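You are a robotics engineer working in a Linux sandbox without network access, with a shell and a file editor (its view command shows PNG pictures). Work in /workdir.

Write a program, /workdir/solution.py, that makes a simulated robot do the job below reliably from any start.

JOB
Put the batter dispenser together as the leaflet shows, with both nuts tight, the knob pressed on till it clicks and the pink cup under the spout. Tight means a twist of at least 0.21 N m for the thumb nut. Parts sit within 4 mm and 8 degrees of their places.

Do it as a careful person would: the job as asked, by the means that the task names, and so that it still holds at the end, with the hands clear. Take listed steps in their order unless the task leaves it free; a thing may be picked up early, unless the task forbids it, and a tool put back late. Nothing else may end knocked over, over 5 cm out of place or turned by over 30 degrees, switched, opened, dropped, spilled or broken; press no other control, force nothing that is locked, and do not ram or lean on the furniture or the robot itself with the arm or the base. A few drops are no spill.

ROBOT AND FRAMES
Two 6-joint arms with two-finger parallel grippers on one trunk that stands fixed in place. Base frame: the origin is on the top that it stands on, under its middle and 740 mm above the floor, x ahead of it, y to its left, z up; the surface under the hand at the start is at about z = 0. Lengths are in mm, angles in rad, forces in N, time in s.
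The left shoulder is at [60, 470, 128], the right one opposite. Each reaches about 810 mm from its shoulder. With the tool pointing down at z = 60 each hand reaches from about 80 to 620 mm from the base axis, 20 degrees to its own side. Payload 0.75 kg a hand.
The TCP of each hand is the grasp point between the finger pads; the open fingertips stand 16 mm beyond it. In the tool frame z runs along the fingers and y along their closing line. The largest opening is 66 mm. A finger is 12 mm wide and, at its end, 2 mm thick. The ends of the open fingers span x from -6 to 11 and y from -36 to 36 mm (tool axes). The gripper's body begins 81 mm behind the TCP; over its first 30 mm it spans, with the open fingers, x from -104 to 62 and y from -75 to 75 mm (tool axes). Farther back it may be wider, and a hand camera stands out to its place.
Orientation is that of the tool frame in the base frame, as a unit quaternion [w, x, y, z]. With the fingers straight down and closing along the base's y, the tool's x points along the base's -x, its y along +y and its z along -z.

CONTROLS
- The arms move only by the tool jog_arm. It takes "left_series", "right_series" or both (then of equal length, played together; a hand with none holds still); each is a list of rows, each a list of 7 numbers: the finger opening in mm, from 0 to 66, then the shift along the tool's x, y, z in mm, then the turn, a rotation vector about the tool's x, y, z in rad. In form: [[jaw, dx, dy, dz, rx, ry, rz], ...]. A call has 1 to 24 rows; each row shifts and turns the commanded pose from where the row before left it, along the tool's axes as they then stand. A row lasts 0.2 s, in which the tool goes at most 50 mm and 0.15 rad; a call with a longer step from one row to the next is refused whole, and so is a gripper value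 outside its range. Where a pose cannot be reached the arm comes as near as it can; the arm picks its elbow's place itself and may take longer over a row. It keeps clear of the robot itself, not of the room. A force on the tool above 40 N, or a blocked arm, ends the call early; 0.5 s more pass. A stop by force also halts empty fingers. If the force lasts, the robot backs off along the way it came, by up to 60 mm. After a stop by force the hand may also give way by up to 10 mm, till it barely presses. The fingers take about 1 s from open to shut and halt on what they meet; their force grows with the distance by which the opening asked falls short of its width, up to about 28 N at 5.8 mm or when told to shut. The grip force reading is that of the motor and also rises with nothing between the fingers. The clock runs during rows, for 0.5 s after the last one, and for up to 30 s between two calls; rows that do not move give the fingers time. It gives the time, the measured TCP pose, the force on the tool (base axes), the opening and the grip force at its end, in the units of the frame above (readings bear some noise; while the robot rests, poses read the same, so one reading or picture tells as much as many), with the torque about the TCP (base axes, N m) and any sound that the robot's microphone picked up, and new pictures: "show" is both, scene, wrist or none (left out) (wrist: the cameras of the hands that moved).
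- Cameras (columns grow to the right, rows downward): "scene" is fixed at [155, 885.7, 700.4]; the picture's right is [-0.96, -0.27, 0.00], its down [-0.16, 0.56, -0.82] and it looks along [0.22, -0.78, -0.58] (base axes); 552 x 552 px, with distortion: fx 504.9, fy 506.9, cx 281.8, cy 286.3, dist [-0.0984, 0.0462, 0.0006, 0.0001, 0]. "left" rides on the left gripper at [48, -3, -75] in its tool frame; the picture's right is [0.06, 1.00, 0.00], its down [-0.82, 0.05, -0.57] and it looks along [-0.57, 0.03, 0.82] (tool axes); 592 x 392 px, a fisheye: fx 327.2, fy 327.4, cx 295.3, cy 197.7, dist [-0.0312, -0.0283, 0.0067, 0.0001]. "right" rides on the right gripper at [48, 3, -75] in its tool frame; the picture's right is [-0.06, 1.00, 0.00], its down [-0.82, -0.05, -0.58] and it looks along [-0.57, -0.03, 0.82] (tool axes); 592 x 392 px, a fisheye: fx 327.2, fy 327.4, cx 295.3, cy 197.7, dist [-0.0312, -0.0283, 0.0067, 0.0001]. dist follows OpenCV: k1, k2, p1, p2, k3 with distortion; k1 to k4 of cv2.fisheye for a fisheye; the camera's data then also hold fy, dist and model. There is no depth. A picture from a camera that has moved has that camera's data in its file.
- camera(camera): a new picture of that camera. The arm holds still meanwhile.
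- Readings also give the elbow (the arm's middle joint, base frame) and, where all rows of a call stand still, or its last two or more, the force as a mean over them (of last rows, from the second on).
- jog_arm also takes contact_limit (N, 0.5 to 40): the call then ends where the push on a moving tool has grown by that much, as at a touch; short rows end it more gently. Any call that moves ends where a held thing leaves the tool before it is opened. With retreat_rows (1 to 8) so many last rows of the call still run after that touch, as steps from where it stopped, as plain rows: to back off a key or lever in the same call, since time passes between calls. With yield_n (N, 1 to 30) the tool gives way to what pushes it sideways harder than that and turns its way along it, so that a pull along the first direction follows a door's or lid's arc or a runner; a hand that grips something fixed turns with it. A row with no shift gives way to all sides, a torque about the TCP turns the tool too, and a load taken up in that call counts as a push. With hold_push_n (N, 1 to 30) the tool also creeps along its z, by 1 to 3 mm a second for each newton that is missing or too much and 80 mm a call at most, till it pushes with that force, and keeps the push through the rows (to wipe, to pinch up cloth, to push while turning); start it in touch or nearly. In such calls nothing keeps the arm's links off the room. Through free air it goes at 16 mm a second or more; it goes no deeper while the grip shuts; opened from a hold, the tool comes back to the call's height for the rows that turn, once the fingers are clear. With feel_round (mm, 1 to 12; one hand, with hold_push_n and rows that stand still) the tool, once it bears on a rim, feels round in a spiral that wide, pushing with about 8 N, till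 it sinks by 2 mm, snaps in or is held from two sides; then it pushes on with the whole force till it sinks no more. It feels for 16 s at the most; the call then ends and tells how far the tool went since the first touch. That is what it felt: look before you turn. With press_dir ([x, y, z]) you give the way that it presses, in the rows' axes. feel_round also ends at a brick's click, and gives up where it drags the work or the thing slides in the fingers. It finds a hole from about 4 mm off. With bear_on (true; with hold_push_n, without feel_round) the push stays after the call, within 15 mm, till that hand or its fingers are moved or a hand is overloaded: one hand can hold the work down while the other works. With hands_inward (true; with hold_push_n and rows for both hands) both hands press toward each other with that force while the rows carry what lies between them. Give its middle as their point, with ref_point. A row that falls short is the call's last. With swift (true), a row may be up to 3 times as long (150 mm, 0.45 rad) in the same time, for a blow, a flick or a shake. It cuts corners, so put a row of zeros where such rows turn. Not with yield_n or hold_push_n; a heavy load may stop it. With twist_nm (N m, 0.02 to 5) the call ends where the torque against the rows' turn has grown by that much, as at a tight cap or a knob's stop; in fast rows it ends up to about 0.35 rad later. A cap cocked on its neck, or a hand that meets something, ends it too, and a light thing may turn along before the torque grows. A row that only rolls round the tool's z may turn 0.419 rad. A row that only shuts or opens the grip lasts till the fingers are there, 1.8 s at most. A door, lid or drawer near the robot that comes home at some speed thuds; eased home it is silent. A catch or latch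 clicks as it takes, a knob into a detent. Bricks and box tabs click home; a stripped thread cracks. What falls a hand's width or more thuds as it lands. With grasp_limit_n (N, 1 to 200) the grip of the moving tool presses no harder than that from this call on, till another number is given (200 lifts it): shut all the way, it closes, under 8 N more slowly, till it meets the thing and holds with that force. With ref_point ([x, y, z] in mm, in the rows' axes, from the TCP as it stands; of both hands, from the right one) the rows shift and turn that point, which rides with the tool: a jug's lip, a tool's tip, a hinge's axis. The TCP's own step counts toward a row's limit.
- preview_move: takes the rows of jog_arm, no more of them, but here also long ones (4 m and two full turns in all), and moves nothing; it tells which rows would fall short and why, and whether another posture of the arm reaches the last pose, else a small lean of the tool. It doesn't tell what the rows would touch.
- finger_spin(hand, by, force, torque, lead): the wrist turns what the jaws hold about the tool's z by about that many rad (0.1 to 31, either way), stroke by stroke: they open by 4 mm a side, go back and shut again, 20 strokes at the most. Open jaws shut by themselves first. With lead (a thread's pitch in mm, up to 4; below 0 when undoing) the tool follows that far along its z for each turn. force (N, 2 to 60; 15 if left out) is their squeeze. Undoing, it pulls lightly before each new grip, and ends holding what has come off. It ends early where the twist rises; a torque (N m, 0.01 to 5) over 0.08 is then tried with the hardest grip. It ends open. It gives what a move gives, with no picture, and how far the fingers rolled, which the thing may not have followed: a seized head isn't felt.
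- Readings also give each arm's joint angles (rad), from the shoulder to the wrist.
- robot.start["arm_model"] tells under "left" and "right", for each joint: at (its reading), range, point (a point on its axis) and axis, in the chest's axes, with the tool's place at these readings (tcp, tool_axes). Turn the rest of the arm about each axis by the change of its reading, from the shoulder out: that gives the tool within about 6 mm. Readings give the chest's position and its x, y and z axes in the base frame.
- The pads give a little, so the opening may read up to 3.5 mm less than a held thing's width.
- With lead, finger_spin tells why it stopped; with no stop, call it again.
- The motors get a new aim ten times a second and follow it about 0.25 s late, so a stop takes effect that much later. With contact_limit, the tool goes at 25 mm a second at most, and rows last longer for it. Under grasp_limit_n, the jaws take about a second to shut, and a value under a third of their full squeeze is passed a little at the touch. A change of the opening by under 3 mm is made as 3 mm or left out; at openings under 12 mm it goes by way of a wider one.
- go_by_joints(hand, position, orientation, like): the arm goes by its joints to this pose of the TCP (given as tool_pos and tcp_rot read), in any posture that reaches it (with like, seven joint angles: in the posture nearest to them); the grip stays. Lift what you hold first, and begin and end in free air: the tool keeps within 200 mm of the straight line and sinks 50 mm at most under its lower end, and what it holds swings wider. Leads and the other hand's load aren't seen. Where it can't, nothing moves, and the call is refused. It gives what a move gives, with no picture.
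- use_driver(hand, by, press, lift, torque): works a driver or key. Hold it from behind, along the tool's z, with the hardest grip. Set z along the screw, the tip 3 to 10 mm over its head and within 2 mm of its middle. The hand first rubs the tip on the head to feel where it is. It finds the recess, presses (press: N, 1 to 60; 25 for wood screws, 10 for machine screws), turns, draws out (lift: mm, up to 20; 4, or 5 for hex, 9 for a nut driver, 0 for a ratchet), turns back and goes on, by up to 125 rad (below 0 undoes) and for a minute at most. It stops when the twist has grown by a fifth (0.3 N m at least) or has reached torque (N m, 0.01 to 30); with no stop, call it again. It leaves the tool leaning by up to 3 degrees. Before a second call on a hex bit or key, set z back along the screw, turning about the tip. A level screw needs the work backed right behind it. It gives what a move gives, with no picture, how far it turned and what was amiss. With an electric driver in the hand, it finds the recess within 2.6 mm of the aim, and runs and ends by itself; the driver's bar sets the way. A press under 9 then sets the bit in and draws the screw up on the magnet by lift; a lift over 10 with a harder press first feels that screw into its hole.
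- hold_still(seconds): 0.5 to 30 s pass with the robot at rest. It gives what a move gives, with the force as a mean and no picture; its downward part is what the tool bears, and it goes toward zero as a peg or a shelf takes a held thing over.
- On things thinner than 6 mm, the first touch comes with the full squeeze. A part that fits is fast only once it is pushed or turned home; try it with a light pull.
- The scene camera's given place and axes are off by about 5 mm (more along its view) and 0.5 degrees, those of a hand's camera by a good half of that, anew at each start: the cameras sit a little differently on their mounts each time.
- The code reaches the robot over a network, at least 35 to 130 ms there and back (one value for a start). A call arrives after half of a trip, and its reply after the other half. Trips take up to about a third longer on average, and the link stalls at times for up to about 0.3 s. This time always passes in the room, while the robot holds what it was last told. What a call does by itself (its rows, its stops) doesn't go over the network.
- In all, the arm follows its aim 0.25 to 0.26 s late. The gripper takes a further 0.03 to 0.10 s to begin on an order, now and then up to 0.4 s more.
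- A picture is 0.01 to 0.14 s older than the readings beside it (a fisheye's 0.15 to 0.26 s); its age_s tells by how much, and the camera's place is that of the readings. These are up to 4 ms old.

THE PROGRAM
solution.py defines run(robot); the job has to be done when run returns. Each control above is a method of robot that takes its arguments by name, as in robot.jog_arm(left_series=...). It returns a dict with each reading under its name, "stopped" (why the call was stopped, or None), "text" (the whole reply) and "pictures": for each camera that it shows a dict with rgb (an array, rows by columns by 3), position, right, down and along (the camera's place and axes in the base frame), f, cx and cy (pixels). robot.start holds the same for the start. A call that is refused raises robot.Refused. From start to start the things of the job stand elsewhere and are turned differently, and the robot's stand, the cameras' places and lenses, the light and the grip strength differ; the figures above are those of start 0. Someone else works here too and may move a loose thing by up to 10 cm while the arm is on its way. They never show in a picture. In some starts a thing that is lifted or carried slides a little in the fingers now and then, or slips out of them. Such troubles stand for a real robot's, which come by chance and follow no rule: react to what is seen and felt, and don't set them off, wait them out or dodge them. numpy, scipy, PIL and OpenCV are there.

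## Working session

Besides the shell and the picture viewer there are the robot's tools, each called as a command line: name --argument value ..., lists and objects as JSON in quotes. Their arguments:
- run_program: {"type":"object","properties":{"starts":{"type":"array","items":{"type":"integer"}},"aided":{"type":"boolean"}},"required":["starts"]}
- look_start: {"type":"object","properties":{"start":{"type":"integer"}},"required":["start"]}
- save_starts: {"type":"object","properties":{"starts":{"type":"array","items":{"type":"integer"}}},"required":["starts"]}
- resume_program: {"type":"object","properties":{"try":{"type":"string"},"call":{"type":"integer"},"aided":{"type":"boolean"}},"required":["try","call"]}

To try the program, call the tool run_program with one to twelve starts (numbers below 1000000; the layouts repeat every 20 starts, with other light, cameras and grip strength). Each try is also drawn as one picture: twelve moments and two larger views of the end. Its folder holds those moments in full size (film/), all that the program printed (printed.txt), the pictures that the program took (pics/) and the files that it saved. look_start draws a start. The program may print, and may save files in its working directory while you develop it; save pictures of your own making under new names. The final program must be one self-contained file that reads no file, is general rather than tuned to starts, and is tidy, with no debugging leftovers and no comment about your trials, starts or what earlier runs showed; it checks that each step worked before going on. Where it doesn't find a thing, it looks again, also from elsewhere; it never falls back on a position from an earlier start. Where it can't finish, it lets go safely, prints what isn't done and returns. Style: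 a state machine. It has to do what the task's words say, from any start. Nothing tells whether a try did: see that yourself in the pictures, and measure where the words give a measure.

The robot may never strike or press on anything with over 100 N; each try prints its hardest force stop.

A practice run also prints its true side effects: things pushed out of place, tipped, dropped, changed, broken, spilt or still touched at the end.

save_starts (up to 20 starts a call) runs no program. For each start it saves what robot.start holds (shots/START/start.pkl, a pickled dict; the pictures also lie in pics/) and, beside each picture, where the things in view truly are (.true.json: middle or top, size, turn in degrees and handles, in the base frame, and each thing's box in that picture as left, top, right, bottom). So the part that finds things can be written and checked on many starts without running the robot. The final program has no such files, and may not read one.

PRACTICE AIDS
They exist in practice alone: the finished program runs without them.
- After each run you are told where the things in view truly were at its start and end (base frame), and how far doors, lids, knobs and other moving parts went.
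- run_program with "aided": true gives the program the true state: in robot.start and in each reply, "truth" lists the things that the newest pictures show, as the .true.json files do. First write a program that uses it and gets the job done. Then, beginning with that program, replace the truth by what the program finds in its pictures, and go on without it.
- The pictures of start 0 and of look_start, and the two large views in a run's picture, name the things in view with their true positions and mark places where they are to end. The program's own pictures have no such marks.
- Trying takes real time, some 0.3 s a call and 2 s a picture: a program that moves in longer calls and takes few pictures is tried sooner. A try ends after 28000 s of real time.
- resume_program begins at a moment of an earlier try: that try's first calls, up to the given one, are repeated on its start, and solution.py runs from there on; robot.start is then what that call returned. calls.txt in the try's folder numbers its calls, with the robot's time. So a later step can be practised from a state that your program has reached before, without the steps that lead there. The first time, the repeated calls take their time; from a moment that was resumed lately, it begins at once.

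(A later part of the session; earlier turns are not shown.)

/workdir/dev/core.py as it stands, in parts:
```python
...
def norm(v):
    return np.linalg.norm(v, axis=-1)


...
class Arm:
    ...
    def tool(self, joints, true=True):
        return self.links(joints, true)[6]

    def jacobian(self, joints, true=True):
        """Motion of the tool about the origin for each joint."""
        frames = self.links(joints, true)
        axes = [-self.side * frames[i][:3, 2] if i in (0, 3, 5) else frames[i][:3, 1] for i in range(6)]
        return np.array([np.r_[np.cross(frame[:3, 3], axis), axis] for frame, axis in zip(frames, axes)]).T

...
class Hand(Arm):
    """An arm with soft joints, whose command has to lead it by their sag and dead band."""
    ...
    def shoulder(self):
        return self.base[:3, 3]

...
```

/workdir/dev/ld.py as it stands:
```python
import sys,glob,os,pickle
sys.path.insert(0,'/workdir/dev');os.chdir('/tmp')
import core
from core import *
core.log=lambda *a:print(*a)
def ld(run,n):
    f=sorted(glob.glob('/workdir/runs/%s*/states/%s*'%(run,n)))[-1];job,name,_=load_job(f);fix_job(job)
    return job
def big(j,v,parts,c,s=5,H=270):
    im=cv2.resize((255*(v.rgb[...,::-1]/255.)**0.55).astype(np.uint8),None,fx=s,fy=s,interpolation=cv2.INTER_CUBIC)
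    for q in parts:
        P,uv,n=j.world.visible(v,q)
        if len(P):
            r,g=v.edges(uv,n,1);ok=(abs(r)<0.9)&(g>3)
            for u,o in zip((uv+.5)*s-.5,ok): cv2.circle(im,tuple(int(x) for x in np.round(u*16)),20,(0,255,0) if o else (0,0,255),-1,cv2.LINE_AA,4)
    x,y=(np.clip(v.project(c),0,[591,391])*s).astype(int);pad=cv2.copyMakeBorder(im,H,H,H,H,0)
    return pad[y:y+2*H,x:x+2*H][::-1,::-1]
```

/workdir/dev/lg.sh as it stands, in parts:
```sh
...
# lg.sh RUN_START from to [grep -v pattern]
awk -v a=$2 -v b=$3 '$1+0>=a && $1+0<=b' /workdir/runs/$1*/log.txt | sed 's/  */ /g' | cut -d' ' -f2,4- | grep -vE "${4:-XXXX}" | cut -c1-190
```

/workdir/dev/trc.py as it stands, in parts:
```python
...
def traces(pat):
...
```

```bash
cd /workdir; for s in 81 88 93 99 87; do echo "== $s"; grep -E "site \[|taken up|dragged|bear|TROUBLE|carried|stand \[" runs/033_start$s/log.txt | sed 's/array//g; s/np.float64//g' | cut -c1-210 | head -32; done
```

```text
== 81
  32  175 stand [515.  -96.9   8. ] [-0.1  3.4 -2.5] deg reach 158
  32  178 site [348. -48.  12.] [  0.  -0. -60.] deg via [485.  -76.9   8. ] [  0.8   3.4 -32.5] deg [784.1 605.8 611.4 564. ] ['nut', 'spring']
  63  213 stand [514.7 -97.6   7.6] [-0.1  3.3 -2.5] deg reach 158
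  63  216 site [360. -36.  12.] [  0.  -0. -60.] deg via [484.7 -77.6   7.6] [  0.8   3.3 -32.5] deg [784.2 606.  610.7 563.3] ['spring']
 101  262 stand [514.1 -98.8   8.7] [-0.2  3.5 -2.5] deg reach 157
 101  266 site [360. -36.  12.] [  0.  -0. -60.] deg via [484.1 -78.8   8.7] [  0.8   3.5 -32.5] deg [784.8 606.6 609.4 562. ] []
 134  294    taken up [(([-2.7,  3.5,  8.7]), ([ -3.9,   7.8, -14.7])), (([-2.6,  0.4,  6.8]), ([-10.6,  -5.3, -10.8]))]
 135  298    dragged [(([-3.7, -3.7,  0.7]), ([  6. , -13.2,  -4.4])), (([-2. , -2.2,  0.5]), ([ 7.9,  4.2, -6.7]))]
 136  300    bear [(([ -1.4,  -0.2, -18.1]), ([  6.5, -13.1,  -5.3])), (([ -0.1,   1.1, -19.4]), ([  7.3,   4.3, -12. ]))]
 137  301    bear [(([  3.7,   3.7, -18.3]), ([  5. ,  -8.3, -13.2])), (([  1.3,  -0.2, -14.8]), ([ 11.3,   6.2, -14. ]))]
 138  303 TROUBLE the stand does not come along
 170  355 stand [488.  -76.9   7.4] [  4.4  -1.5 145.7] deg reach 106
 170  358 site [360. -36.  12.] [ -0.   0. 120.] deg via [488.  -76.9   7.4] [  4.4  -1.5 145.7] deg [606.5 786.9 568.8 611.1] []
 197  381    bear [(([  0.8,  -0.5, -19.4]), ([  7.5, -10.2,  -5.5])), (([-1.1, -2.2, -6. ]), ([ -6.9,  -3.9, -15.5]))]
 198  383    bear [(([  1.3,   0.2, -19.5]), ([ 12.3, -16.6,  -1. ])), (([-0.3, -1. , -2.3]), ([ -7.8,  -3.1, -15.9]))]
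 199  385 TROUBLE the stand does not come along
 235  435 stand [494.5 -81.2   7.6] [  4.5  -1.5 144.8] deg reach 108
 235  439 site [360. -36.  12.] [ -0.   0. 120.] deg via [494.5 -81.2   7.6] [  4.5  -1.5 144.8] deg [613.1 794.6 571.  612.7] []
 264  463    bear [(([ -0.6,   1.6, -19.8]), ([  7.5, -12.3,  -2.1])), (([-2.9,  1.2,  0.1]), ([-13.8,  -5.7, -15.9]))]
 265  464    bear [(([  1.6,   1.7, -16. ]), ([  3.8,  -2.5, -11.6])), (([ 0.1,  1.2, -3.8]), ([ 3.4,  3.8, -8.2]))]
 266  465    bear [(([ 1. , -2. , -9.9]), ([  6.4,  -8.1, -11.2])), (([ 0.9, -0.7,  1.2]), ([  0.9,   3. , -10.5]))]
 268  466 TROUBLE a move was stopped: stopped in row 7 (left hand): the arm was blocked; the commanded pose is now the measured one
 304  506 stand [494.2 -77.6   8. ] [  4.4  -1.5 145.6] deg reach 111
 304  509 site [360. -36.  12.] [ -0.   0. 120.] deg via [494.2 -77.6   8. ] [  4.4  -1.5 145.6] deg [610.3 791.2 572.1 615.6] []
 335  537    bear [(([ -1.7,   1.3, -19.6]), ([  8. , -12.8,  -3.5])), (([ -2.4,   0.2, -17.4]), ([-11.5,  -6.3, -12.4]))]
 336  539    bear [(([  1. ,   1.7, -14.9]), ([  4.8,  -3.6, -12.4])), (([  0.4,   0.8, -15.7]), ([  1.1,   1.2, -12.5]))]
 337  540    bear [(([  1.8,  -0.5, -11.5]), ([  7.6, -10.8, -10. ])), (([ 1.7, -0.8, -9.8]), ([  2.9,   1.1, -14.3]))]
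 339  542 TROUBLE a move was stopped: stopped in row 5 (right hand): the arm was blocked; the commanded pose is now the measured one
== 88
  32  179 stand [496.1   7.4   8.7] [-0.4  3.3  5.7] deg reach 194
  32  191 site [288. -48.  12.] [-0. -0. 80.] deg via [406.1  47.4  12. ] [-0.   0.  15.7] deg [592.1 516.9 698.  554.2] ['knob', 'cup']
  67  231 stand [495.9   7.8   8.1] [-0.2  3.3  5.7] deg reach 193
  67  234 site [372.   0.  12.] [-0. -0. 90.] deg via [415.9  67.8  12. ] [-0.   0.   5.7] deg [598.5 488.6 709.2 589.9] []
  99  263    taken up [(([-2.6,  1.1,  2.4]), ([-10.7,   8.3, -10.3])), (([-2.1, -3. , 10.2]), ([ -2.9,  -5.2, -14.8]))]
 100  267    dragged [(([-2.7,  1.4,  3.4]), ([ 6.3, -7. , -5.6])), (([-1.2, -2.1,  2.7]), ([ 0.5, -0.8, -8.8]))]
 101  270    bear [(([ -2.2,   1.4, -14.1]), ([  1.7,  -1.1, -11. ])), (([-0.9, -1.8, -8.6]), ([  0.4,  -1.4, -13.1]))]
 102  272    bear [(([ 1. ,  0.1, -8.2]), ([  1.1,  -0.7, -12.6])), (([ 1.9, -0.6, -4.4]), ([  2.3,   0.5, -12.9]))]
 105  275 TROUBLE a move was stopped: stopped in row 5 (left hand): the arm was blocked; the commanded pose is now the measured one
 137  346 stand [397.7  62.4  12.1] [-0.  -0.   6.4] deg reach 83
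 137  350 site [384. -12.  12.] [ -0.  -0. 100.] deg via [397.7  62.4  12.1] [-0.  -0.   6.4] deg [587.7 484.7 694.3 576.1] []
 164  374    bear [(([ -1.4,   1.6, -15.8]), ([ -8.7,   5.9, -13.9])), (([ -1.1,  -0.5, -17.1]), ([ -2. ,  -6.4, -10.9]))]
 165  375    bear [(([ 0.9, -1.2, -7.2]), ([  3.1,  -2.5, -10.7])), (([  1.2,  -1.7, -12.4]), ([  2.5,   3.3, -12.7]))]
 166  376    bear [(([  1.3,  -0. , -11.5]), ([10.4, -9.6, -5.9])), (([  1. ,   0.5, -10.4]), ([  4.1,   5.3, -14.6]))]
 167  377    bear [(([ -0.2,   0.6, -10.3]), ([  4.4,  -5.1, -13. ])), (([ -0.7,   0.2, -11.7]), ([  6. ,  12.3, -12.1]))]
 169  378 TROUBLE a move was stopped: stopped in row 5 (right hand): the arm was blocked; the commanded pose is now the measured one
 205  427 stand [396.2  61.2  12. ] [-0. -0.  6.] deg reach 83
 205  430 site [384. -12.  12.] [ -0.  -0. 100.] deg via [396.2  61.2  12. ] [-0. -0.  6.] deg [587.6 484.3 691.9 574.8] []
 232  454    bear [(([ -2.8,   1.5, -18.1]), ([ -6.8,   6.7, -14. ])), (([ -2.2,  -1.1, -18.6]), ([ -4.2,  -9.5, -11.9]))]
 233  456    bear [(([  0.1,   0.9, -10.2]), ([  2.1,  -0.8, -14. ])), (([  0.3,   1. , -13.7]), ([  0.3,   0.7, -12.7]))]
 234  457    bear [(([ 1.6,  0.2, -9.8]), ([  8.5,  -7.6, -12.6])), (([  1.1,   1.1, -14. ]), ([ 5.9, 17.4, -7.9]))]
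 236  459 TROUBLE a move was stopped: stopped in row 5 (right hand): the arm was blocked; the commanded pose is now the measured one
 272  504 stand [393.3  61.6  12.1] [-0.  -0.   5.3] deg reach 81
 272  507 site [384. -12.  12.] [ -0.  -0. 100.] deg via [393.3  61.6  12.1] [-0.  -0.   5.3] deg [586.1 481.3 689.3 574.8] []
 299  529    bear [(([ -1.4,  -0.3, -14.4]), ([ -8.8,   6. , -12.9])), (([ -1.4,  -2.3, -15. ]), ([ -1.3,  -8.3, -10.7]))]
 300  531    bear [(([  1.3,   0.1, -10.5]), ([  0. ,  -0.7, -11.5])), (([  1. ,   0.1, -10.4]), ([  0.4,  -2.1, -15.4]))]
 301  532    bear [(([ 1.6,  0.1, -9.6]), ([ 5.4, -4.9, -9.5])), (([ 1.2,  1.3, -7. ]), ([  4.4,   9.9, -11. ]))]
 303  534    bear [(([-0.5, -2.9, -6.6]), ([ 9.9, -9.7, -9.6])), (([-1.1, -0.5, -0.4]), ([  4.3,   9.4, -12.1]))]
 304  536    bear [(([ -2.2,   0.4, -15.4]), ([ 1.3, -2.1, -8.2])), (([ -2.1,  -0.2, -14. ]), ([ 0.6,  4.9, -6.5]))]
 305  538 TROUBLE the stand does not come along
== 93
  32  174 stand [ 461.2 -127.4    7.6] [-0.4  3.4  4. ] deg reach 120
  32  188 site [324. -48.  12.] [ -0.   0. -50.] deg via [461.2 -87.4   7.6] [  0.2   3.4 -16. ] deg [763.5 615.2 609.3 514.5] ['cup']
  63  230 stand [ 461.5 -127.5    8.2] [-0.3  3.4  4. ] deg reach 120
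  63  233 site [324. -48.  12.] [ -0.   0. -50.] deg via [461.5 -87.5   8.2] [  0.3   3.4 -16. ] deg [763.9 615.4 609.5 514.7] []
  85  254    taken up [(([-1.5,  1.1,  0.3]), ([ -6.5,   9.5, -10.3])), (([-1.1, -2. ,  0.7]), ([ -9.2,  -5.8, -10.4]))]
  86  258    dragged [(([-5.2, -2.3,  0.7]), ([  4.9, -11.6,  -5.1])), (([-4. , -0.4,  0.5]), ([  0.4,  -0.9, -12.6]))]
  87  260    bear [(([  0.1,  -0.5, -18.4]), ([  8.7, -16.5,  -6.1])), (([  0.6,   1.9, -24.4]), ([14.1, 10.3, -7.9]))]
  89  263 TROUBLE a move was stopped: stopped in row 5 (right hand): the arm was blocked; the commanded pose is now the measured one
 127  335 stand [460.  -87.6   7.4] [  4.8  -0.5 165.4] deg reach 105
 127  339 site [324. -48.  12.] [ -0.   0. 130.] deg via [460.  -87.6   7.4] [  4.8  -0.5 165.4] deg [616.3 761.5 511.4 610.1] []
 156  365    bear [(([ -0.1,   1.1, -20. ]), ([  1.4,  -3.1, -10.6])), (([ -1. ,  -2.1, -15.1]), ([ -3.6,  -2.8, -13.4]))]
 157  367    bear [(([  0.5,   2.3, -17.2]), ([  5.1,  -8.5, -11.9])), (([ -0.2,   0.3, -12.7]), ([ 6.7,  3.8, -9.8]))]
 158  368    bear [(([  0.8,  -1.2, -14.6]), ([  5.6, -12.3, -11.9])), (([  0.9,  -0.9, -10.7]), ([  6.1,   4.3, -11.8]))]
 160  369 TROUBLE a move was stopped: stopped in row 5 (left hand): the arm was blocked; the commanded pose is now the measured one
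 196  409 stand [463.4 -87.1   7.4] [  4.7  -0.6 164.4] deg reach 107
 196  413 site [324. -48.  12.] [ -0.   0. 130.] deg via [453.4 -87.1   7.4] [  4.7  -0.6 164.4] deg [611.4 757.7 509.4 603.9] []
 222  436    taken up [(([-0.7, -0.8,  2. ]), ([ -5.4,   9.8, -10.6])), (([-0.8, -0.7,  1.1]), ([ -9.3,  -5.9, -11.2]))]
 223  438    dragged [(([5.1, 0.2, 0.7]), ([  7.7, -12.6,  -2.3])), (([ 3.8, -4.9,  2.1]), ([14.6,  8.2, -1.8]))]
 224  440    bear [(([  5.1,   0.5, -20.2]), ([ 13.1, -21.3,  -0.3])), (([  3.8,  -3.3, -19.7]), ([21.9, 10.4, -1. ]))]
 226  443 TROUBLE a move was stopped: stopped in row 6 (left hand): the arm was blocked; the commanded pose is now the measured one
 262  483 stand [458.2 -89.2   7.8] [  4.6  -0.8 163. ] deg reach 100
 262  487 site [324. -48.  12.] [  0.   0. 130.] deg via [458.2 -89.2   7.8] [  4.6  -0.8 163. ] deg [613.8 763.6 512.9 604.8] []
 285  507    bear [(([ -1.6,   2.3, -19.8]), ([ -0.7,   2.1, -14. ])), (([ -2.3,   0.3, -19. ]), ([ -3.6,  -1. , -12.4]))]
 286  507    bear [(([  1.9,  -0.5, -10.4]), ([  0.8,  -0.9, -12.8])), (([ 1.7, -1.2, -8.3]), ([ -0.2,  -0.6, -13.7]))]
 287  508    bear [(([  0.9,  -1. , -13.3]), ([  8.5, -16. ,  -8.5])), (([  0.8,  -0.2, -11.8]), ([ 15.4,   8.9, -10. ]))]
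 288  509    bear [(([-0.7, -0.7, -8.6]), ([  6.3, -13.4, -10.1])), (([ -0.4,   1.2, -10.4]), ([  8.2,   5.7, -13.1]))]
 290  511 TROUBLE a move was stopped: stopped in row 5 (left hand): the arm was blocked; the commanded pose is now the measured one
== 99
  32  173 stand [526.9 -42.4   7.6] [  5.   -0.4 170.9] deg reach 192
  32  187 site [324. -24.  12.] [  0.  -0. 110.] deg via [396.9  -2.4  12. ] [  0.  -0. 151.] deg [496.6 667.7 573.7 596. ] []
  62  216    taken up [(([-0.8,  0.9,  0.2]), ([-6. ,  8.5, -7. ])), (([-0.9, -0.9,  1. ]), ([-10.7,  -8.1,  -4.9]))]
  64  224    dragged [(([2.8, 0.7, 1.7]), ([ 7.3, -8.8,  0.1])), (([ 1.5, -2.7,  2.4]), ([ 6.8,  6.2, -6.2]))]
  65  226    bear [(([ -3.4,   2.6, -15.4]), ([  1.2,   0. , -14.9])), (([ -4.1,   1. , -14.8]), ([  1.3,  -0.8, -12.5]))]
  66  227    bear [(([-0.7,  1.5, -1.1]), ([  0.5,  -2. , -14. ])), (([-0.3,  2.6, -6.9]), ([  2.9,   1. , -13.4]))]
  69  230 TROUBLE a move was stopped: stopped in row 5 (right hand): the arm was blocked; the commanded pose is now the measured one
 101  285 stand [401.7  -5.4  12. ] [ -0.    0.  152.6] deg reach 95
 101  288 site [360.   0.  12.] [ 0. -0. 80.] deg via [391.7  -5.4  12. ] [ -0.    0.  152.6] deg [497.9 665.8 566.2 592.7] []
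 125  310    taken up [(([-0.5,  3.5,  5.9]), ([ -1.6,   2.6, -14.6])), (([-2.3,  1.1,  2.7]), ([ -7.2,  -6.4, -10.5]))]
 126  312    dragged [(([1.4, 2.2, 0.5]), ([ 5. , -5.4, -6.6])), (([0.5, 1.3, 0.6]), ([10.6,  9.9, -4.8]))]
 127  314    bear [(([ -1.3,   1. , -16.8]), ([  2.9,  -2.3, -15.4])), (([ -2.1,   0. , -20.3]), ([  5.2,   7.4, -10.2]))]
 128  315    bear [(([  1.3,  -0.1, -13.3]), ([  3.7,  -4.9, -15.2])), (([  1. ,   0.9, -15.5]), ([  8.2,   8.9, -10.6]))]
 130  317 TROUBLE a move was stopped: stopped in row 4 (right hand): the arm was blocked; the commanded pose is now the measured one
 166  363 stand [388.9  -3.5  12.1] [ -0.   -0.  152.9] deg reach 88
 166  366 site [360.   0.  12.] [ 0. -0. 80.] deg via [388.9  -3.5  12.1] [ -0.   -0.  152.9] deg [495.1 662.2 566.1 592.6] []
 195  391    bear [(([ -1.5,   3.9, -14.2]), ([ -0.3,  -0.5, -14.1])), (([ -3.7,  -0.1, -16.7]), ([ -5.7,  -3.4, -10.2]))]
 196  392    bear [(([ 0.8,  2.2, -6.5]), ([ -1.4,   1.2, -16.3])), (([-1. , -0.2, -9.8]), ([ 1.6,  1.8, -9.5]))]
 198  394    bear [(([-0.5, -2.1,  0.1]), ([  3.7,  -6.5, -10.9])), (([ 0.6,  0.5, -3.1]), ([  3.6,   3. , -12.1]))]
 200  396 TROUBLE a move was stopped: stopped in row 5 (right hand): the arm was blocked; the commanded pose is now the measured one
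 236  440 stand [380.9   4.6  12.1] [ -0.   -0.  145.9] deg reach 77
 236  442 site [360.   0.  12.] [ 0. -0. 80.] deg via [380.9   4.6  12.1] [ -0.   -0.  145.9] deg [478.4 655.1 581.6 581.7] []
 269  470    bear [(([-2.3,  0.4, -8.3]), ([ -1.7,   5.2, -14.6])), (([ -2.5,   0.3, -14.3]), ([ -7.9,  -7.4, -10.1]))]
 270  471    bear [(([-0.3,  0.5, -5.8]), ([  0.2,   2.9, -15.5])), (([ -0.3,   1.2, -12.9]), ([ 5. ,  6.6, -8.4]))]
 271  472    bear [(([ 0. ,  0.2, -4.1]), ([  1.1,   0.5, -16.6])), (([  0.1,   1.1, -12. ]), ([ 9.4, 11.7, -6.3]))]
 272  473    bear [(([ 0.4, -1.4, -3.2]), ([  2.6,  -3.8, -14.6])), (([  1. ,   0.2, -11.5]), ([14. , 16. , -5.7]))]
 274  474 TROUBLE a move was stopped: stopped in row 5 (right hand): the arm was blocked; the commanded pose is now the measured one
== 87
  32  165 stand [240.   18.3   6.4] [ 0.4 -3.8 10.7] deg reach 9
  32  176 site [288.  12.  12.] [-0.  0. 80.] deg via [240.   18.3   6.4] [ 0.4 -3.8 10.7] deg [513.7 478.5 577.4 481.2] []
  63  206    bear [(([-0.4,  0.2, -9.9]), ([ -5.9,   6.1, -13.6])), (([-0.1, -3.8, -7.2]), ([  0.6,  -4.3, -13.6]))]
  65  208    bear [(([0.6, 0. , 1.4]), ([ -2.3,   0. , -13.1])), (([ 0.8,  0.1, -2.2]), ([  1.7,   1.3, -10.5]))]
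  67  212    bear [(([ 1.3,  0.8, -3.3]), ([  3. ,  -0.8, -13.8])), (([-1.3,  2.2, -3.9]), ([ 0.6,  4.3, -9.6]))]
  69  216    bear [(([-0.3,  1.8,  0.7]), ([ 5.1, -4.2, -8.1])), (([ 3.1, -0.3,  0.4]), ([ -6.7,  -7.9, -13.5]))]
  70  217    bear [(([-0.9,  2. ,  4.3]), ([ 1.3,  4.9, -6.9])), (([ 2.8, -1. ,  4.1]), ([ 3. , -1.3, -8.6]))]
  71  218    bear [(([ 4. , -1.6,  6.1]), ([ 4.5,  2.2, -2.2])), (([ 0.9, -0.4,  3.6]), ([ 4.6, -3. ,  8.2]))]
  72  219    bear [(([ 3.7, -1.6,  6.1]), ([ 8. , -2.1,  2.2])), (([ 0.9, -0.2,  3.5]), ([ 0.3, -6.1,  4.3]))]
  73  221    bear [(([ 3.5, -1.5,  6. ]), ([10.7, -2.8,  7.6])), (([0.8, 0. , 3.5]), ([ -3. , -11. ,   2.4]))]
  74  222    bear [(([ 3. , -1.3,  5.9]), ([15.5, -5.6,  9.9])), (([0.7, 0.1, 3.4]), ([ 3.3, -6.7, 15.9]))]
  75  224    bear [(([ 2.8, -1.1,  5.8]), ([16.1, -8.9, 15. ])), (([1. , 0.4, 3.4]), ([ 0.7, -7.8, 12.3]))]
  76  226 TROUBLE the stand does not come along
 108  278 stand [289.2  13.6  11.9] [ 0.  -0.  80.5] deg reach -37
 142  324    TRUTH dispenser stand [293.0, 12.0, 103.0] 80.0 0 [12.0, 193.0]
 197  383    TRUTH dispenser stand [293.0, 12.0, 103.0] 80.0 0 [12.0, 193.0]
 238  453    nut [0.1 0.1 6.3] [-0. -0. -0.] deg hand [ 0.5 -0.2 -4. ] [-1.1  2.   0. ] deg stand [288.9  13.7  12.1]
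 249  469    nut [0.  0.1 5.1] [ 0. -0. -0.] deg hand [ 0.2  1.1 -3.2] [ 0.   0.3 -0. ] deg stand [289.9  14.   12.1]
 259  484    nut [0.1 0.1 4. ] [ 0. -0. -0.] deg hand [ 1.  -0.6 -3.8] [0.  0.6 0. ] deg stand [290.   14.   12.1]
 270  500    nut [0.  0.  2.8] [ 0. -0. -0.] deg hand [-0.1 -1.1 -2.2] [-0.2  0.1 -0. ] deg stand [290.   14.1  12.1]
 280  517    nut [0.  0.  1.7] [-0.  0. -0.] deg hand [ 0.6  0.7 -3.4] [-0.5  0.3 -0. ] deg stand [290.9  14.5  12.1]
 293  536    nut [ 0.  -0.   0.6] [-0.  0. -0.] deg hand [ 0.6  0.7 -1.9] [-0.4  0.  -0. ] deg stand [291.2  14.6  12.1]
 307  560    nut [ 0.   0.  -0.3] [ 0.  0. -0.] deg hand [ 0.1  1.4 -2.7] [-0.6  0.   0. ] deg stand [291.1  14.7  12.1]
 323  580    TRUTH dispenser stand [296.0, 13.0, 103.0] 79.0 0 [12.0, 193.0]
 412  709    nut [-0.1 -0.1  6.4] [ 0. -0. -0.] deg hand [-2.3  0.5 -2.3] [1.3 2.5 0. ] deg stand [291.8  14.   12.1]
 424  722    nut [-0.1  0.1  5.2] [-0. -0. -0.] deg hand [ 0.3 -0.4 -2.5] [0.1 0.1 0. ] deg stand [291.7  14.   12.1]
 438  738    nut [-0.1 -0.   4.1] [ 0.  0. -0.] deg hand [ 0.3 -1.2 -1.6] [ 0.2  0.  -0. ] deg stand [292.2  14.   12.1]
 454  753    nut [-0.1  0.1  3. ] [0. 0. 0.] deg hand [ 1.6 -0.9 -3.1] [ 0.6  0.3 -0. ] deg stand [292.7  14.1  12.1]
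 464  767    nut [-0.1 -0.   1.9] [ 0. -0. -0.] deg hand [ 0.5 -1.6 -2.3] [0.9 0.2 0. ] deg stand [293.3  14.5  12.1]
 482  787    nut [-0.1  0.1  0.8] [ 0. -0. -0.] deg hand [ 0.6 -0.7 -0.6] [ 1.2 -0.2  0. ] deg stand [293.3  14.6  12.1]
 498  810    nut [-0.  -0.  -0.2] [ 0. -0.  0.] deg hand [ 0.4 -0.5 -2.6] [-0.1  0.6 -0. ] deg stand [293.4  14.3  12.1]
 524  845    TRUTH dispenser stand [298.0, 13.0, 103.0] 80.0 0 [12.0, 193.0]
```

```bash
cd /workdir; cat dev/trc.py; cat > /tmp/a.py <<'E'
exec(open('/workdir/dev/ld.py').read())
exec(open('/workdir/dev/trc.py').read())
H={'left':Hand('left',1),'right':Hand('right',-1)}
def show(run,a,b):
  for hn in H:
    print(run,hn)
    for d in traces(run):
        if a<=d['n']<=b and d['hand']==hn:
            h=H[hn];q=d['q'];T=h.tool(q,False);J=h.jacobian(q,False)
            f=np.array(d['f']);t=np.array(d['t'])*1000
            tau=J.T@np.r_[f,t+np.cross(T[:3,3],f)]/1000
            print(d['n'],'reach %.0f z %.0f'%(norm((T[:3,3]-h.shoulder())[:2]),T[2,3]),'q',np.round(q[1:3],2)*100,'err',(d['c']-q)*1e3,'tau',np.round(-tau,1),'f',f)
show('033_start93',84,90);show('033_start93',220,227);show('033_start99',60,70);show('033_start87',61,75)
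E
python3 /tmp/a.py
```

```text
import pickle,glob,sys
exec(open('/workdir/dev/ld.py').read())
H={'left':Hand('left',1),'right':Hand('right',-1)}
def traces(pat):
    out=[]
    for f in sorted(glob.glob('/workdir/runs/%s*/trace.pkl'%pat)):
        with open(f,'rb') as s:
            while True:
                try: d=pickle.load(s)
                except EOFError: break
                h=H[d['hand']];d['run']=f.split('/')[-2];J=h.jacobian(d['q'],False);p=h.tool(d['q'],False)[:3,3]
                F=np.array(d['f']);T=np.array(d['t'])
                d['tau']=J[:3].T@F/1000+J[3:].T@(T+np.cross(p,F)/1000)
                d['sag'],d['play']=h.friction(d['q']);d['g']=d['sag']/(SAG+1e-9)
                out.append(d)
    return out
033_start93 left
84 reach 682 z 162 q [73. 85.] err [ -3.4   2.4   6.9   4.6 -11.4  -3.6] tau [-0.2  1.7  0.1 -0.1 -0.5 -0.1] f [-3.   4.9  2. ]
85 reach 681 z 162 q [75. 80.] err [ -5.1 -14.  -13.3   5.3  -7.9  -2.2] tau [-1.  -6.5 -5.9 -0.2 -2.9  0.1] f [ -6.5   9.5 -10.3]
86 reach 625 z 164 q [ 53. 119.] err [ -9.7 -55.1   6.7  -1.8  -3.1   0.3] tau [-1.  -3.5  0.3 -0.2  1.4 -0. ] f [  4.9 -11.6  -5.1]
87 reach 623 z 165 q [ 52. 121.] err [-10.5 -83.    6.5   2.2 -13.5 -13.9] tau [-0.5 -4.6  0.9 -0.3  2.  -0.1] f [  8.7 -16.5  -6.1]
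88 reach 622 z 165 q [ 52. 122.] err [0. 0. 0. 0. 0. 0.] tau [ 0.2 -1.8 -0.5  0.1  0.2 -0. ] f [ 1.8 -2.5 -2.7]
89 reach 623 z 165 q [ 52. 122.] err [ -1.  -13.3   2.8   1.4  -0.7  -0.1] tau [ 0.1 -1.5  0.2  0.   0.5  0. ] f [ 3.2 -4.7 -1.9]
90 reach 623 z 165 q [ 52. 122.] err [ -1.1 -13.    2.8   1.4  -0.8  -7. ] tau [ 0.2 -0.2  0.4 -0.   0.3 -0. ] f [ 1.7 -2.2  0. ]
033_start93 right
84 reach 611 z 148 q [73. 78.] err [ 4.5  5.9 -6.3  0.4 -1.2 -3.9] tau [-0.   0.3 -1.5  0.1 -1.6  0. ] f [-8.1 -5.4 -0.2]
85 reach 609 z 148 q [76. 71.] err [  4.5 -10.4 -31.    4.9   7.3   8.3] tau [-0.3 -5.8 -5.2  0.3 -2.4  0.1] f [ -9.2  -5.8 -10.4]
86 reach 609 z 148 q [73. 76.] err [  4.4 -54.9  -4.5   0.2  -9.4   7.9] tau [ 0.5 -7.5 -4.4  0.4 -0.7  0.1] f [  0.4  -0.9 -12.6]
87 reach 611 z 149 q [72. 77.] err [  3.4 -98.4   3.8  -3.  -16.1  -0.4] tau [-0.1 -5.5 -0.3  0.   2.5 -0. ] f [14.1 10.3 -7.9]
88 reach 611 z 150 q [72. 77.] err [0. 0. 0. 0. 0. 0.] tau [-0.1 -1.7 -1.6 -0.2 -0.7 -0. ] f [-3.2 -2.  -3.3]
89 reach 611 z 149 q [72. 77.] err [  1.4 -10.4 -10.2   0.1   3.5  -2.7] tau [-0.1 -3.6 -2.  -0.2 -0.1 -0. ] f [ 0.6  0.5 -6.1]
033_start93 left
221 reach 625 z 159 q [66. 90.] err [ 0.1 16.4 -0.3 -6.7 -1.9  5.6] tau [-0.1  0.9 -1.4  0.  -1.7  0. ] f [-5.7  9.3  0.6]
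222 reach 625 z 161 q [69. 83.] err [-1.5 -7.  -8.4 -4.9 -3.3 -0.2] tau [ 0.2 -6.  -5.6 -0.6 -2.6 -0. ] f [ -5.4   9.8 -10.6]
223 reach 623 z 160 q [68. 87.] err [  9.6 -48.7   2.7   1.1   4.3  11.3] tau [ 0.1 -1.8  1.6  0.1  2.5  0. ] f [  7.7 -12.6  -2.3]
224 reach 620 z 160 q [66. 91.] err [ 17.2 -84.9   9.8  -0.5   0.1   9.6] tau [ 0.5 -1.1  4.   0.6  4.2 -0. ] f [ 13.1 -21.3  -0.3]
225 reach 617 z 159 q [65. 92.] err [0. 0. 0. 0. 0. 0.] tau [ 1.3 -1.5 -1.6  0.1 -0.7  0. ] f [ 0.4  4.  -3. ]
226 reach 618 z 159 q [65. 92.] err [ 1.7  0.8 -6.1 -1.4  1.6  4.3] tau [ 1.1 -0.7 -0.3  0.2 -0.   0. ] f [ 2.2 -0.1 -0.9]
227 reach 618 z 160 q [65. 92.] err [ 1.6  0.9 -5.7 -0.8  1.8  4.3] tau [ 0.6 -0.5 -0.8  0.1 -0.5 -0. ] f [-0.2  2.2 -0.9]
033_start93 right
220 reach 612 z 145 q [72. 80.] err [ 2.5 21.  -3.5 -1.4 -3.9  3.1] tau [ 0.1 -0.9 -2.2  0.1 -1.8 -0. ] f [-7.  -5.1 -1.6]
221 reach 612 z 146 q [72. 80.] err [ 1.8 20.1 -0.5 -1.5 -4.5  1.2] tau [-0.8  0.  -2.3 -0.2 -2.5 -0. ] f [-11.5  -6.6  -0.4]
222 reach 611 z 147 q [75. 73.] err [ 0.6 -2.4 -9.5  1.3 -1.8 -0.8] tau [-0.3 -6.4 -5.6  0.2 -2.6 -0. ] f [ -9.3  -5.9 -11.2]
223 reach 606 z 148 q [70. 81.] err [ 11.2 -43.1   9.8   3.3  -1.3  -1.1] tau [ 1.2 -1.5  2.1  0.3  3.  -0.1] f [14.6  8.2 -1.8]
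224 reach 604 z 152 q [68. 84.] err [ 17.3 -68.2  -3.8   7.1  11.4 -11.2] tau [ 2.8 -1.2  3.7  0.7  4.4 -0.2] f [21.9 10.4 -1. ]
225 reach 602 z 157 q [68. 83.] err [0. 0. 0. 0. 0. 0.] tau [ 0.4 -3.2 -1.4  0.2  0.1 -0.1] f [ 2.7  1.4 -5. ]
226 reach 602 z 156 q [68. 83.] err [ 1.3 -2.8  2.2  4.1 -2.6 -2.8] tau [ 0.3 -3.1 -2.4  0.2 -0.8 -0. ] f [-2.3 -2.3 -5.5]
033_start99 left
61 reach 633 z 175 q [63. 92.] err [ -3.9 -28.1  16.6   0.4 -16.2   1.2] tau [-0.3  0.1  0.4 -0.1  0.4  0. ] f [ 0.6 -1.4  0.1]
62 reach 632 z 175 q [65. 87.] err [ -3.7 -20.1  -3.1  -1.8 -11.2   4. ] tau [ 0.1 -3.7 -4.2 -0.1 -2.2  0.1] f [-6.   8.5 -7. ]
64 reach 503 z 176 q [ 13. 170.] err [  3.  -47.    8.2   8.8  -6.3  -1.4] tau [ 0.9 -0.5  2.7  0.3  1.8  0.1] f [ 7.3 -8.8  0.1]
65 reach 498 z 180 q [ 12. 170.] err [ -0.2 -64.  -15.4   8.3 -12.4  -6.2] tau [ 0.5 -7.3 -5.7  0.2 -1.4 -0. ] f [  1.2   0.  -14.9]
66 reach 500 z 194 q [ 10. 169.] err [ -4.2 -62.9 -17.4  12.  -23.7 -11. ] tau [-0.3 -7.4 -5.5 -0.  -1.6 -0. ] f [  0.5  -2.  -14. ]
67 reach 502 z 213 q [  9. 164.] err [ -4.4 -67.8 -22.8  11.9  -7.8 -12.2] tau [-0.5 -8.5 -6.  -0.1 -1.2  0. ] f [  1.2  -3.4 -16.6]
68 reach 500 z 212 q [  9. 163.] err [0. 0. 0. 0. 0. 0.] tau [-0.6 -4.8 -3.8 -0.2 -0.9 -0. ] f [-0.8 -0.9 -9.9]
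69 reach 500 z 210 q [ 10. 164.] err [ -1.3 -13.5  10.   -3.2 -11.1   6. ] tau [-0.7 -5.  -3.4 -0.2 -0.6  0.1] f [ 0.3 -2.6 -9.9]
70 reach 501 z 210 q [ 10. 164.] err [ -1.1 -13.1   8.3   1.9  -2.    1. ] tau [ 0.1 -0.3  0.8 -0.   0.5 -0. ] f [ 2.2 -3.3  0.2]
033_start99 right
60 reach 701 z 144 q [88. 61.] err [  3.2 -42.4  15.1  -4.   -9.1   3.3] tau [ 0.1 -0.6  0.7  0.   1.1 -0. ] f [ 5.9  4.1 -0.8]
61 reach 700 z 144 q [88. 61.] err [  3.3 -42.   15.6  -6.1 -15.8   3.3] tau [ 0.3 -0.3  0.7  0.1  1.  -0. ] f [ 4.5  2.7 -0.6]
62 reach 698 z 145 q [91. 54.] err [  4.1 -13.7 -16.5 -10.2  -3.1   0.4] tau [ 0.3 -3.  -3.5 -0.  -2.5 -0.1] f [-10.7  -8.1  -4.9]
64 reach 592 z 157 q [ 47. 132.] err [  9.9 -48.7  -0.9  -9.9   1.3  -3.9] tau [ 0.2 -3.7 -0.4 -0.2  1.1 -0.2] f [ 6.8  6.2 -6.2]
65 reach 591 z 161 q [ 47. 131.] err [  4.1 -64.8 -21.9 -16.5  -1.7  -7.3] tau [ 0.7 -7.2 -4.8 -1.1 -0.8 -0.1] f [  1.3  -0.8 -12.5]
66 reach 594 z 169 q [ 46. 129.] err [ -1.4 -79.7 -16.9 -18.1  -7.2   2.6] tau [ 0.6 -7.8 -4.7 -1.  -0.5 -0. ] f [  2.9   1.  -13.4]
67 reach 594 z 181 q [ 46. 125.] err [  -3.4 -104.   -22.3   -9.3    3.3   -9.8] tau [-1.4 -8.2 -3.6 -1.3  0.7 -0.1] f [  4.4   7.3 -13.5]
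68 reach 594 z 182 q [ 47. 124.] err [0. 0. 0. 0. 0. 0.] tau [ 0.4 -3.6 -2.2 -0.5 -0.2 -0.1] f [ 1.  -0.1 -6.5]
69 reach 593 z 179 q [ 47. 124.] err [  1.7 -16.4   0.9  -7.6  -3.7  -4.6] tau [-0.4 -4.6 -1.9 -0.7  0.3 -0.2] f [ 3.2  4.6 -7.3]
033_start87 left
62 reach 519 z 162 q [ 44. 123.] err [  0.2  11.  -10.8   3.1  -3.    1.4] tau [-0.3  1.1 -0.1 -0.1 -0.7 -0. ] f [-2.3  2.6  2. ]
63 reach 518 z 172 q [ 46. 116.] err [ -3.5  -3.2 -22.9  14.8   4.6   4.9] tau [-0.9 -6.3 -5.9  1.  -1.7  0. ] f [ -5.9   6.1 -13.6]
64 reach 519 z 200 q [ 47. 106.] err [ -5.4  -5.7 -23.7  18.9   0.5   7.1] tau [-1.3 -5.8 -5.6  1.  -1.9  0. ] f [ -7.2   6.4 -13.2]
65 reach 520 z 203 q [ 47. 104.] err [ -5.  -44.  -13.7  20.5 -12.1   5.4] tau [-1.1 -6.7 -4.6  0.7 -0.7  0.1] f [ -2.3   0.  -13.1]
66 reach 480 z 200 q [ 17. 151.] err [  2.9 -46.8 -12.4   8.   -1.6   3.6] tau [ 0.3 -4.5 -1.   0.3  1.1 -0. ] f [ 5.7 -7.  -7.7]
67 reach 479 z 201 q [ 17. 151.] err [  4.1 -49.4 -26.7  12.9  10.   -8. ] tau [ 1.2 -6.5 -4.3  1.  -0.1 -0.1] f [  3.   -0.8 -13.8]
68 reach 446 z 210 q [ -1. 171.] err [  5.7 -48.6  -0.5   6.5 -13.3   2.4] tau [ 0.9 -4.5 -1.5  0.4  0.6  0. ] f [ 6.3 -6.2 -8.1]
69 reach 444 z 209 q [ -1. 173.] err [  7.1 -43.2  -4.5   7.3 -15.   -9.3] tau [ 1.  -4.2 -1.9  0.3  0.2 -0.1] f [ 5.1 -4.2 -8.1]
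70 reach 444 z 182 q [ -1. 181.] err [  7.6   2.3 -12.7  13.6 -11.1  -0.1] tau [ 1.6 -3.1 -3.7  0.6 -1.5  0.1] f [ 1.3  4.9 -6.9]
71 reach 450 z 170 q [  2. 183.] err [11.3  8.5 -6.4 19.4  1.1 10.5] tau [ 2.1 -0.8 -0.5  0.9  0.   0.2] f [ 4.5  2.2 -2.2]
72 reach 450 z 170 q [  2. 183.] err [15.  14.9 -0.3 23.3 15.8 12.9] tau [2.3 1.1 2.7 1.1 1.6 0.2] f [ 8.  -2.1  2.2]
73 reach 449 z 170 q [  2. 183.] err [20.9 21.2  6.2 20.1 25.4 21. ] tau [3.3 3.3 5.2 1.5 2.3 0.2] f [10.7 -2.8  7.6]
74 reach 449 z 170 q [  2. 183.] err [24.1 27.5 13.2 16.3 31.9 22.2] tau [4.3 4.3 7.6 1.7 3.6 0.2] f [15.5 -5.6  9.9]
75 reach 449 z 170 q [  2. 183.] err [27.1 33.9 20.2 23.2 36.6 19.4] tau [ 3.7  6.5 10.3  1.6  4.6  0.2] f [16.1 -8.9 15. ]
033_start87 right
61 reach 478 z 147 q [ 15. 173.] err [ -5.9 -23.   -0.1  19.3  -0.2  -9.2] tau [ 0.1 -0.2  1.4  0.   0.8  0. ] f [1.1 5.6 0.1]
62 reach 478 z 147 q [ 15. 173.] err [ -4.6 -22.6  -0.9  19.    1.2  -7.2] tau [-0.3 -0.7  1.3 -0.1  0.9  0. ] f [ 0.7  6.5 -0.8]
63 reach 477 z 167 q [ 15. 165.] err [ -0.8 -28.4 -18.3  11.8  -3.7  -4.3] tau [ 0.5 -6.3 -6.1 -0.1 -1.8 -0. ] f [  0.6  -4.3 -13.6]
64 reach 483 z 197 q [ 15. 155.] err [ -7.3 -35.3 -21.   24.5  -2.2 -12.4] tau [ 1.  -6.3 -5.1  0.4 -1.  -0. ] f [  1.9  -0.9 -13.6]
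65 reach 483 z 199 q [ 15. 154.] err [ -5.  -41.5 -17.6  22.6  -7.7  -2.5] tau [ 0.7 -5.2 -3.7  0.5 -0.6  0.1] f [  1.7   1.3 -10.5]
66 reach 445 z 195 q [ 13. 157.] err [-11.8  -4.9 -14.4  21.8  -3.1  -6.8] tau [-1.1 -5.7 -6.1  0.8 -1.7  0.1] f [ -4.   -4.7 -14.1]
67 reach 444 z 195 q [ 13. 157.] err [-16.1 -45.1  -2.9  15.4  -1.9   3.3] tau [-0.5 -4.4 -2.2  0.3  0.5  0.1] f [ 0.6  4.3 -9.6]
68 reach 444 z 199 q [ 33. 127.] err [ -9.5   5.9 -32.   13.3  13.9   3.6] tau [-1.4 -5.2 -5.4  0.9 -1.5  0.1] f [ -6.5  -5.6 -13.3]
69 reach 446 z 198 q [ 36. 124.] err [ -1.8  -2.8 -17.   16.2   3.2   6.6] tau [-0.9 -5.1 -5.6  0.9 -1.7  0.1] f [ -6.7  -7.9 -13.5]
70 reach 445 z 172 q [ 35. 133.] err [  3.3 -34.6   3.9  24.2 -13.1  -3.7] tau [ 1.4 -4.1 -2.5  1.4  0.1 -0. ] f [ 3.  -1.3 -8.6]
71 reach 445 z 158 q [ 35. 138.] err [  8.8   2.1   3.1  16.2 -12.3  -3.7] tau [ 2.3  3.1  1.9  0.6 -0.5 -0.1] f [ 4.6 -3.   8.2]
72 reach 445 z 158 q [ 35. 138.] err [13.5  9.8 -7.   5.  -4.6 -2.8] tau [ 1.5  1.7 -0.1  0.5 -1.2 -0.1] f [ 0.3 -6.1  4.3]
73 reach 445 z 158 q [ 36. 137.] err [13.4 14.5 -0.9  8.5 -7.7 -0.5] tau [ 1.3  1.4 -1.7  0.7 -2.1 -0.1] f [ -3.  -11.    2.4]
74 reach 445 z 158 q [ 36. 137.] err [ 13.1  19.   12.6  17.6 -15.6  -7.6] tau [ 2.6  6.7  3.3  0.4 -1.3 -0. ] f [ 3.3 -6.7 15.9]
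75 reach 446 z 158 q [ 36. 137.] err [  5.1  21.9  18.6  12.8 -18.8  -2.7] tau [ 1.8  5.2  1.8  0.4 -1.7  0. ] f [ 0.7 -7.8 12.3]
```

```bash
cd /workdir; cat src/10_geometry.py | sed -n 1,114p
```

```text
"""Puts the batter dispenser together: cup, yoke, nuts, funnel, rod, spring, lid, knob.

All parts are found and followed by fitting their outlines to the pictures. The same
fit calibrates both arms, so poses below are true poses: 4 x 4 matrices, in mm.
"""
import collections
import functools
import itertools

import cv2
import numpy as np
from scipy.sparse.csgraph import shortest_path
from scipy.spatial import ConvexHull, cKDTree
from scipy.spatial.transform import Rotation

X, Y, Z = np.eye(3)
DEG = np.pi / 180


# ------------------------------------------------------------------------- geometry

def norm(v):
    return np.linalg.norm(v, axis=-1)


def unit(v):
    v = np.asarray(v, float)
    return v / (norm(v)[..., None] + 1e-12)


def skew(v):
    return np.array([[0, -v[2], v[1]], [v[2], 0, -v[0]], [-v[1], v[0], 0]])


def turn(vector):
    angle = norm(vector)
    k = skew(unit(vector))
    return np.eye(3) + np.sin(angle) * k + (1 - np.cos(angle)) * k @ k


def turn_of(rotation):
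    return Rotation.from_matrix(rotation).as_rotvec()


def angle_between(a, b):
    return np.arctan2(norm(np.cross(a, b)), np.dot(a, b))


def lean(frame):
    return angle_between(frame[:3, 2], Z)


def swing(a, b):
    """The shortest rotation that takes direction a to direction b."""
    axis = np.cross(a, b)
    if norm(axis) < 1e-9:
        axis = np.cross(a, [0.3, 0.8, 0.52])
    return turn(unit(axis) * angle_between(a, b))


def pose(position=(0, 0, 0), rotation=np.eye(3)):
    out = np.eye(4)
    out[:3, :3], out[:3, 3] = rotation, position
    return out


def inverse(p):
    return pose(-p[:3, 3] @ p[:3, :3], p[:3, :3].T)


def place(p, points):
    """Points of the frame p, in its parent frame."""
    return np.asarray(points, float) @ p[:3, :3].T + p[:3, 3]


def local(p, points):
    """Points of the parent frame, in the frame p."""
    return (np.asarray(points, float) - p[:3, 3]) @ p[:3, :3]


def shifted(p, by):
    return pose(p[:3, 3] + by, p[:3, :3])


def turned(p, rotation, about):
    return pose(about + rotation @ (p[:3, 3] - about), rotation @ p[:3, :3])


def nudged(p, step):
    """The pose after a shift and a turn, both given in its own axes."""
    return p @ pose(step[:3], turn(step[3:]))


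def twists(p):
    """Maps a small nudge of the pose p to a motion about the origin of its parent frame."""
    out = np.zeros((6, 6))
    out[:3, :3] = out[3:, 3:] = p[:3, :3]
    out[:3, 3:] = skew(p[:3, 3]) @ p[:3, :3]
    return out


def blend(a, b, share):
    return nudged(a, share * np.r_[local(a, b[:3, 3]), turn_of(a[:3, :3].T @ b[:3, :3])])


def facing(yaw, pitch=0.0):
    """Tool axes: fingers down, then raised by pitch toward the heading yaw."""
    return turn(Z * yaw) @ turn(-Y * pitch) @ np.diag([-1.0, 1.0, -1.0])


def wrap(angle):
    return (angle + np.pi) % (2 * np.pi) - np.pi
```

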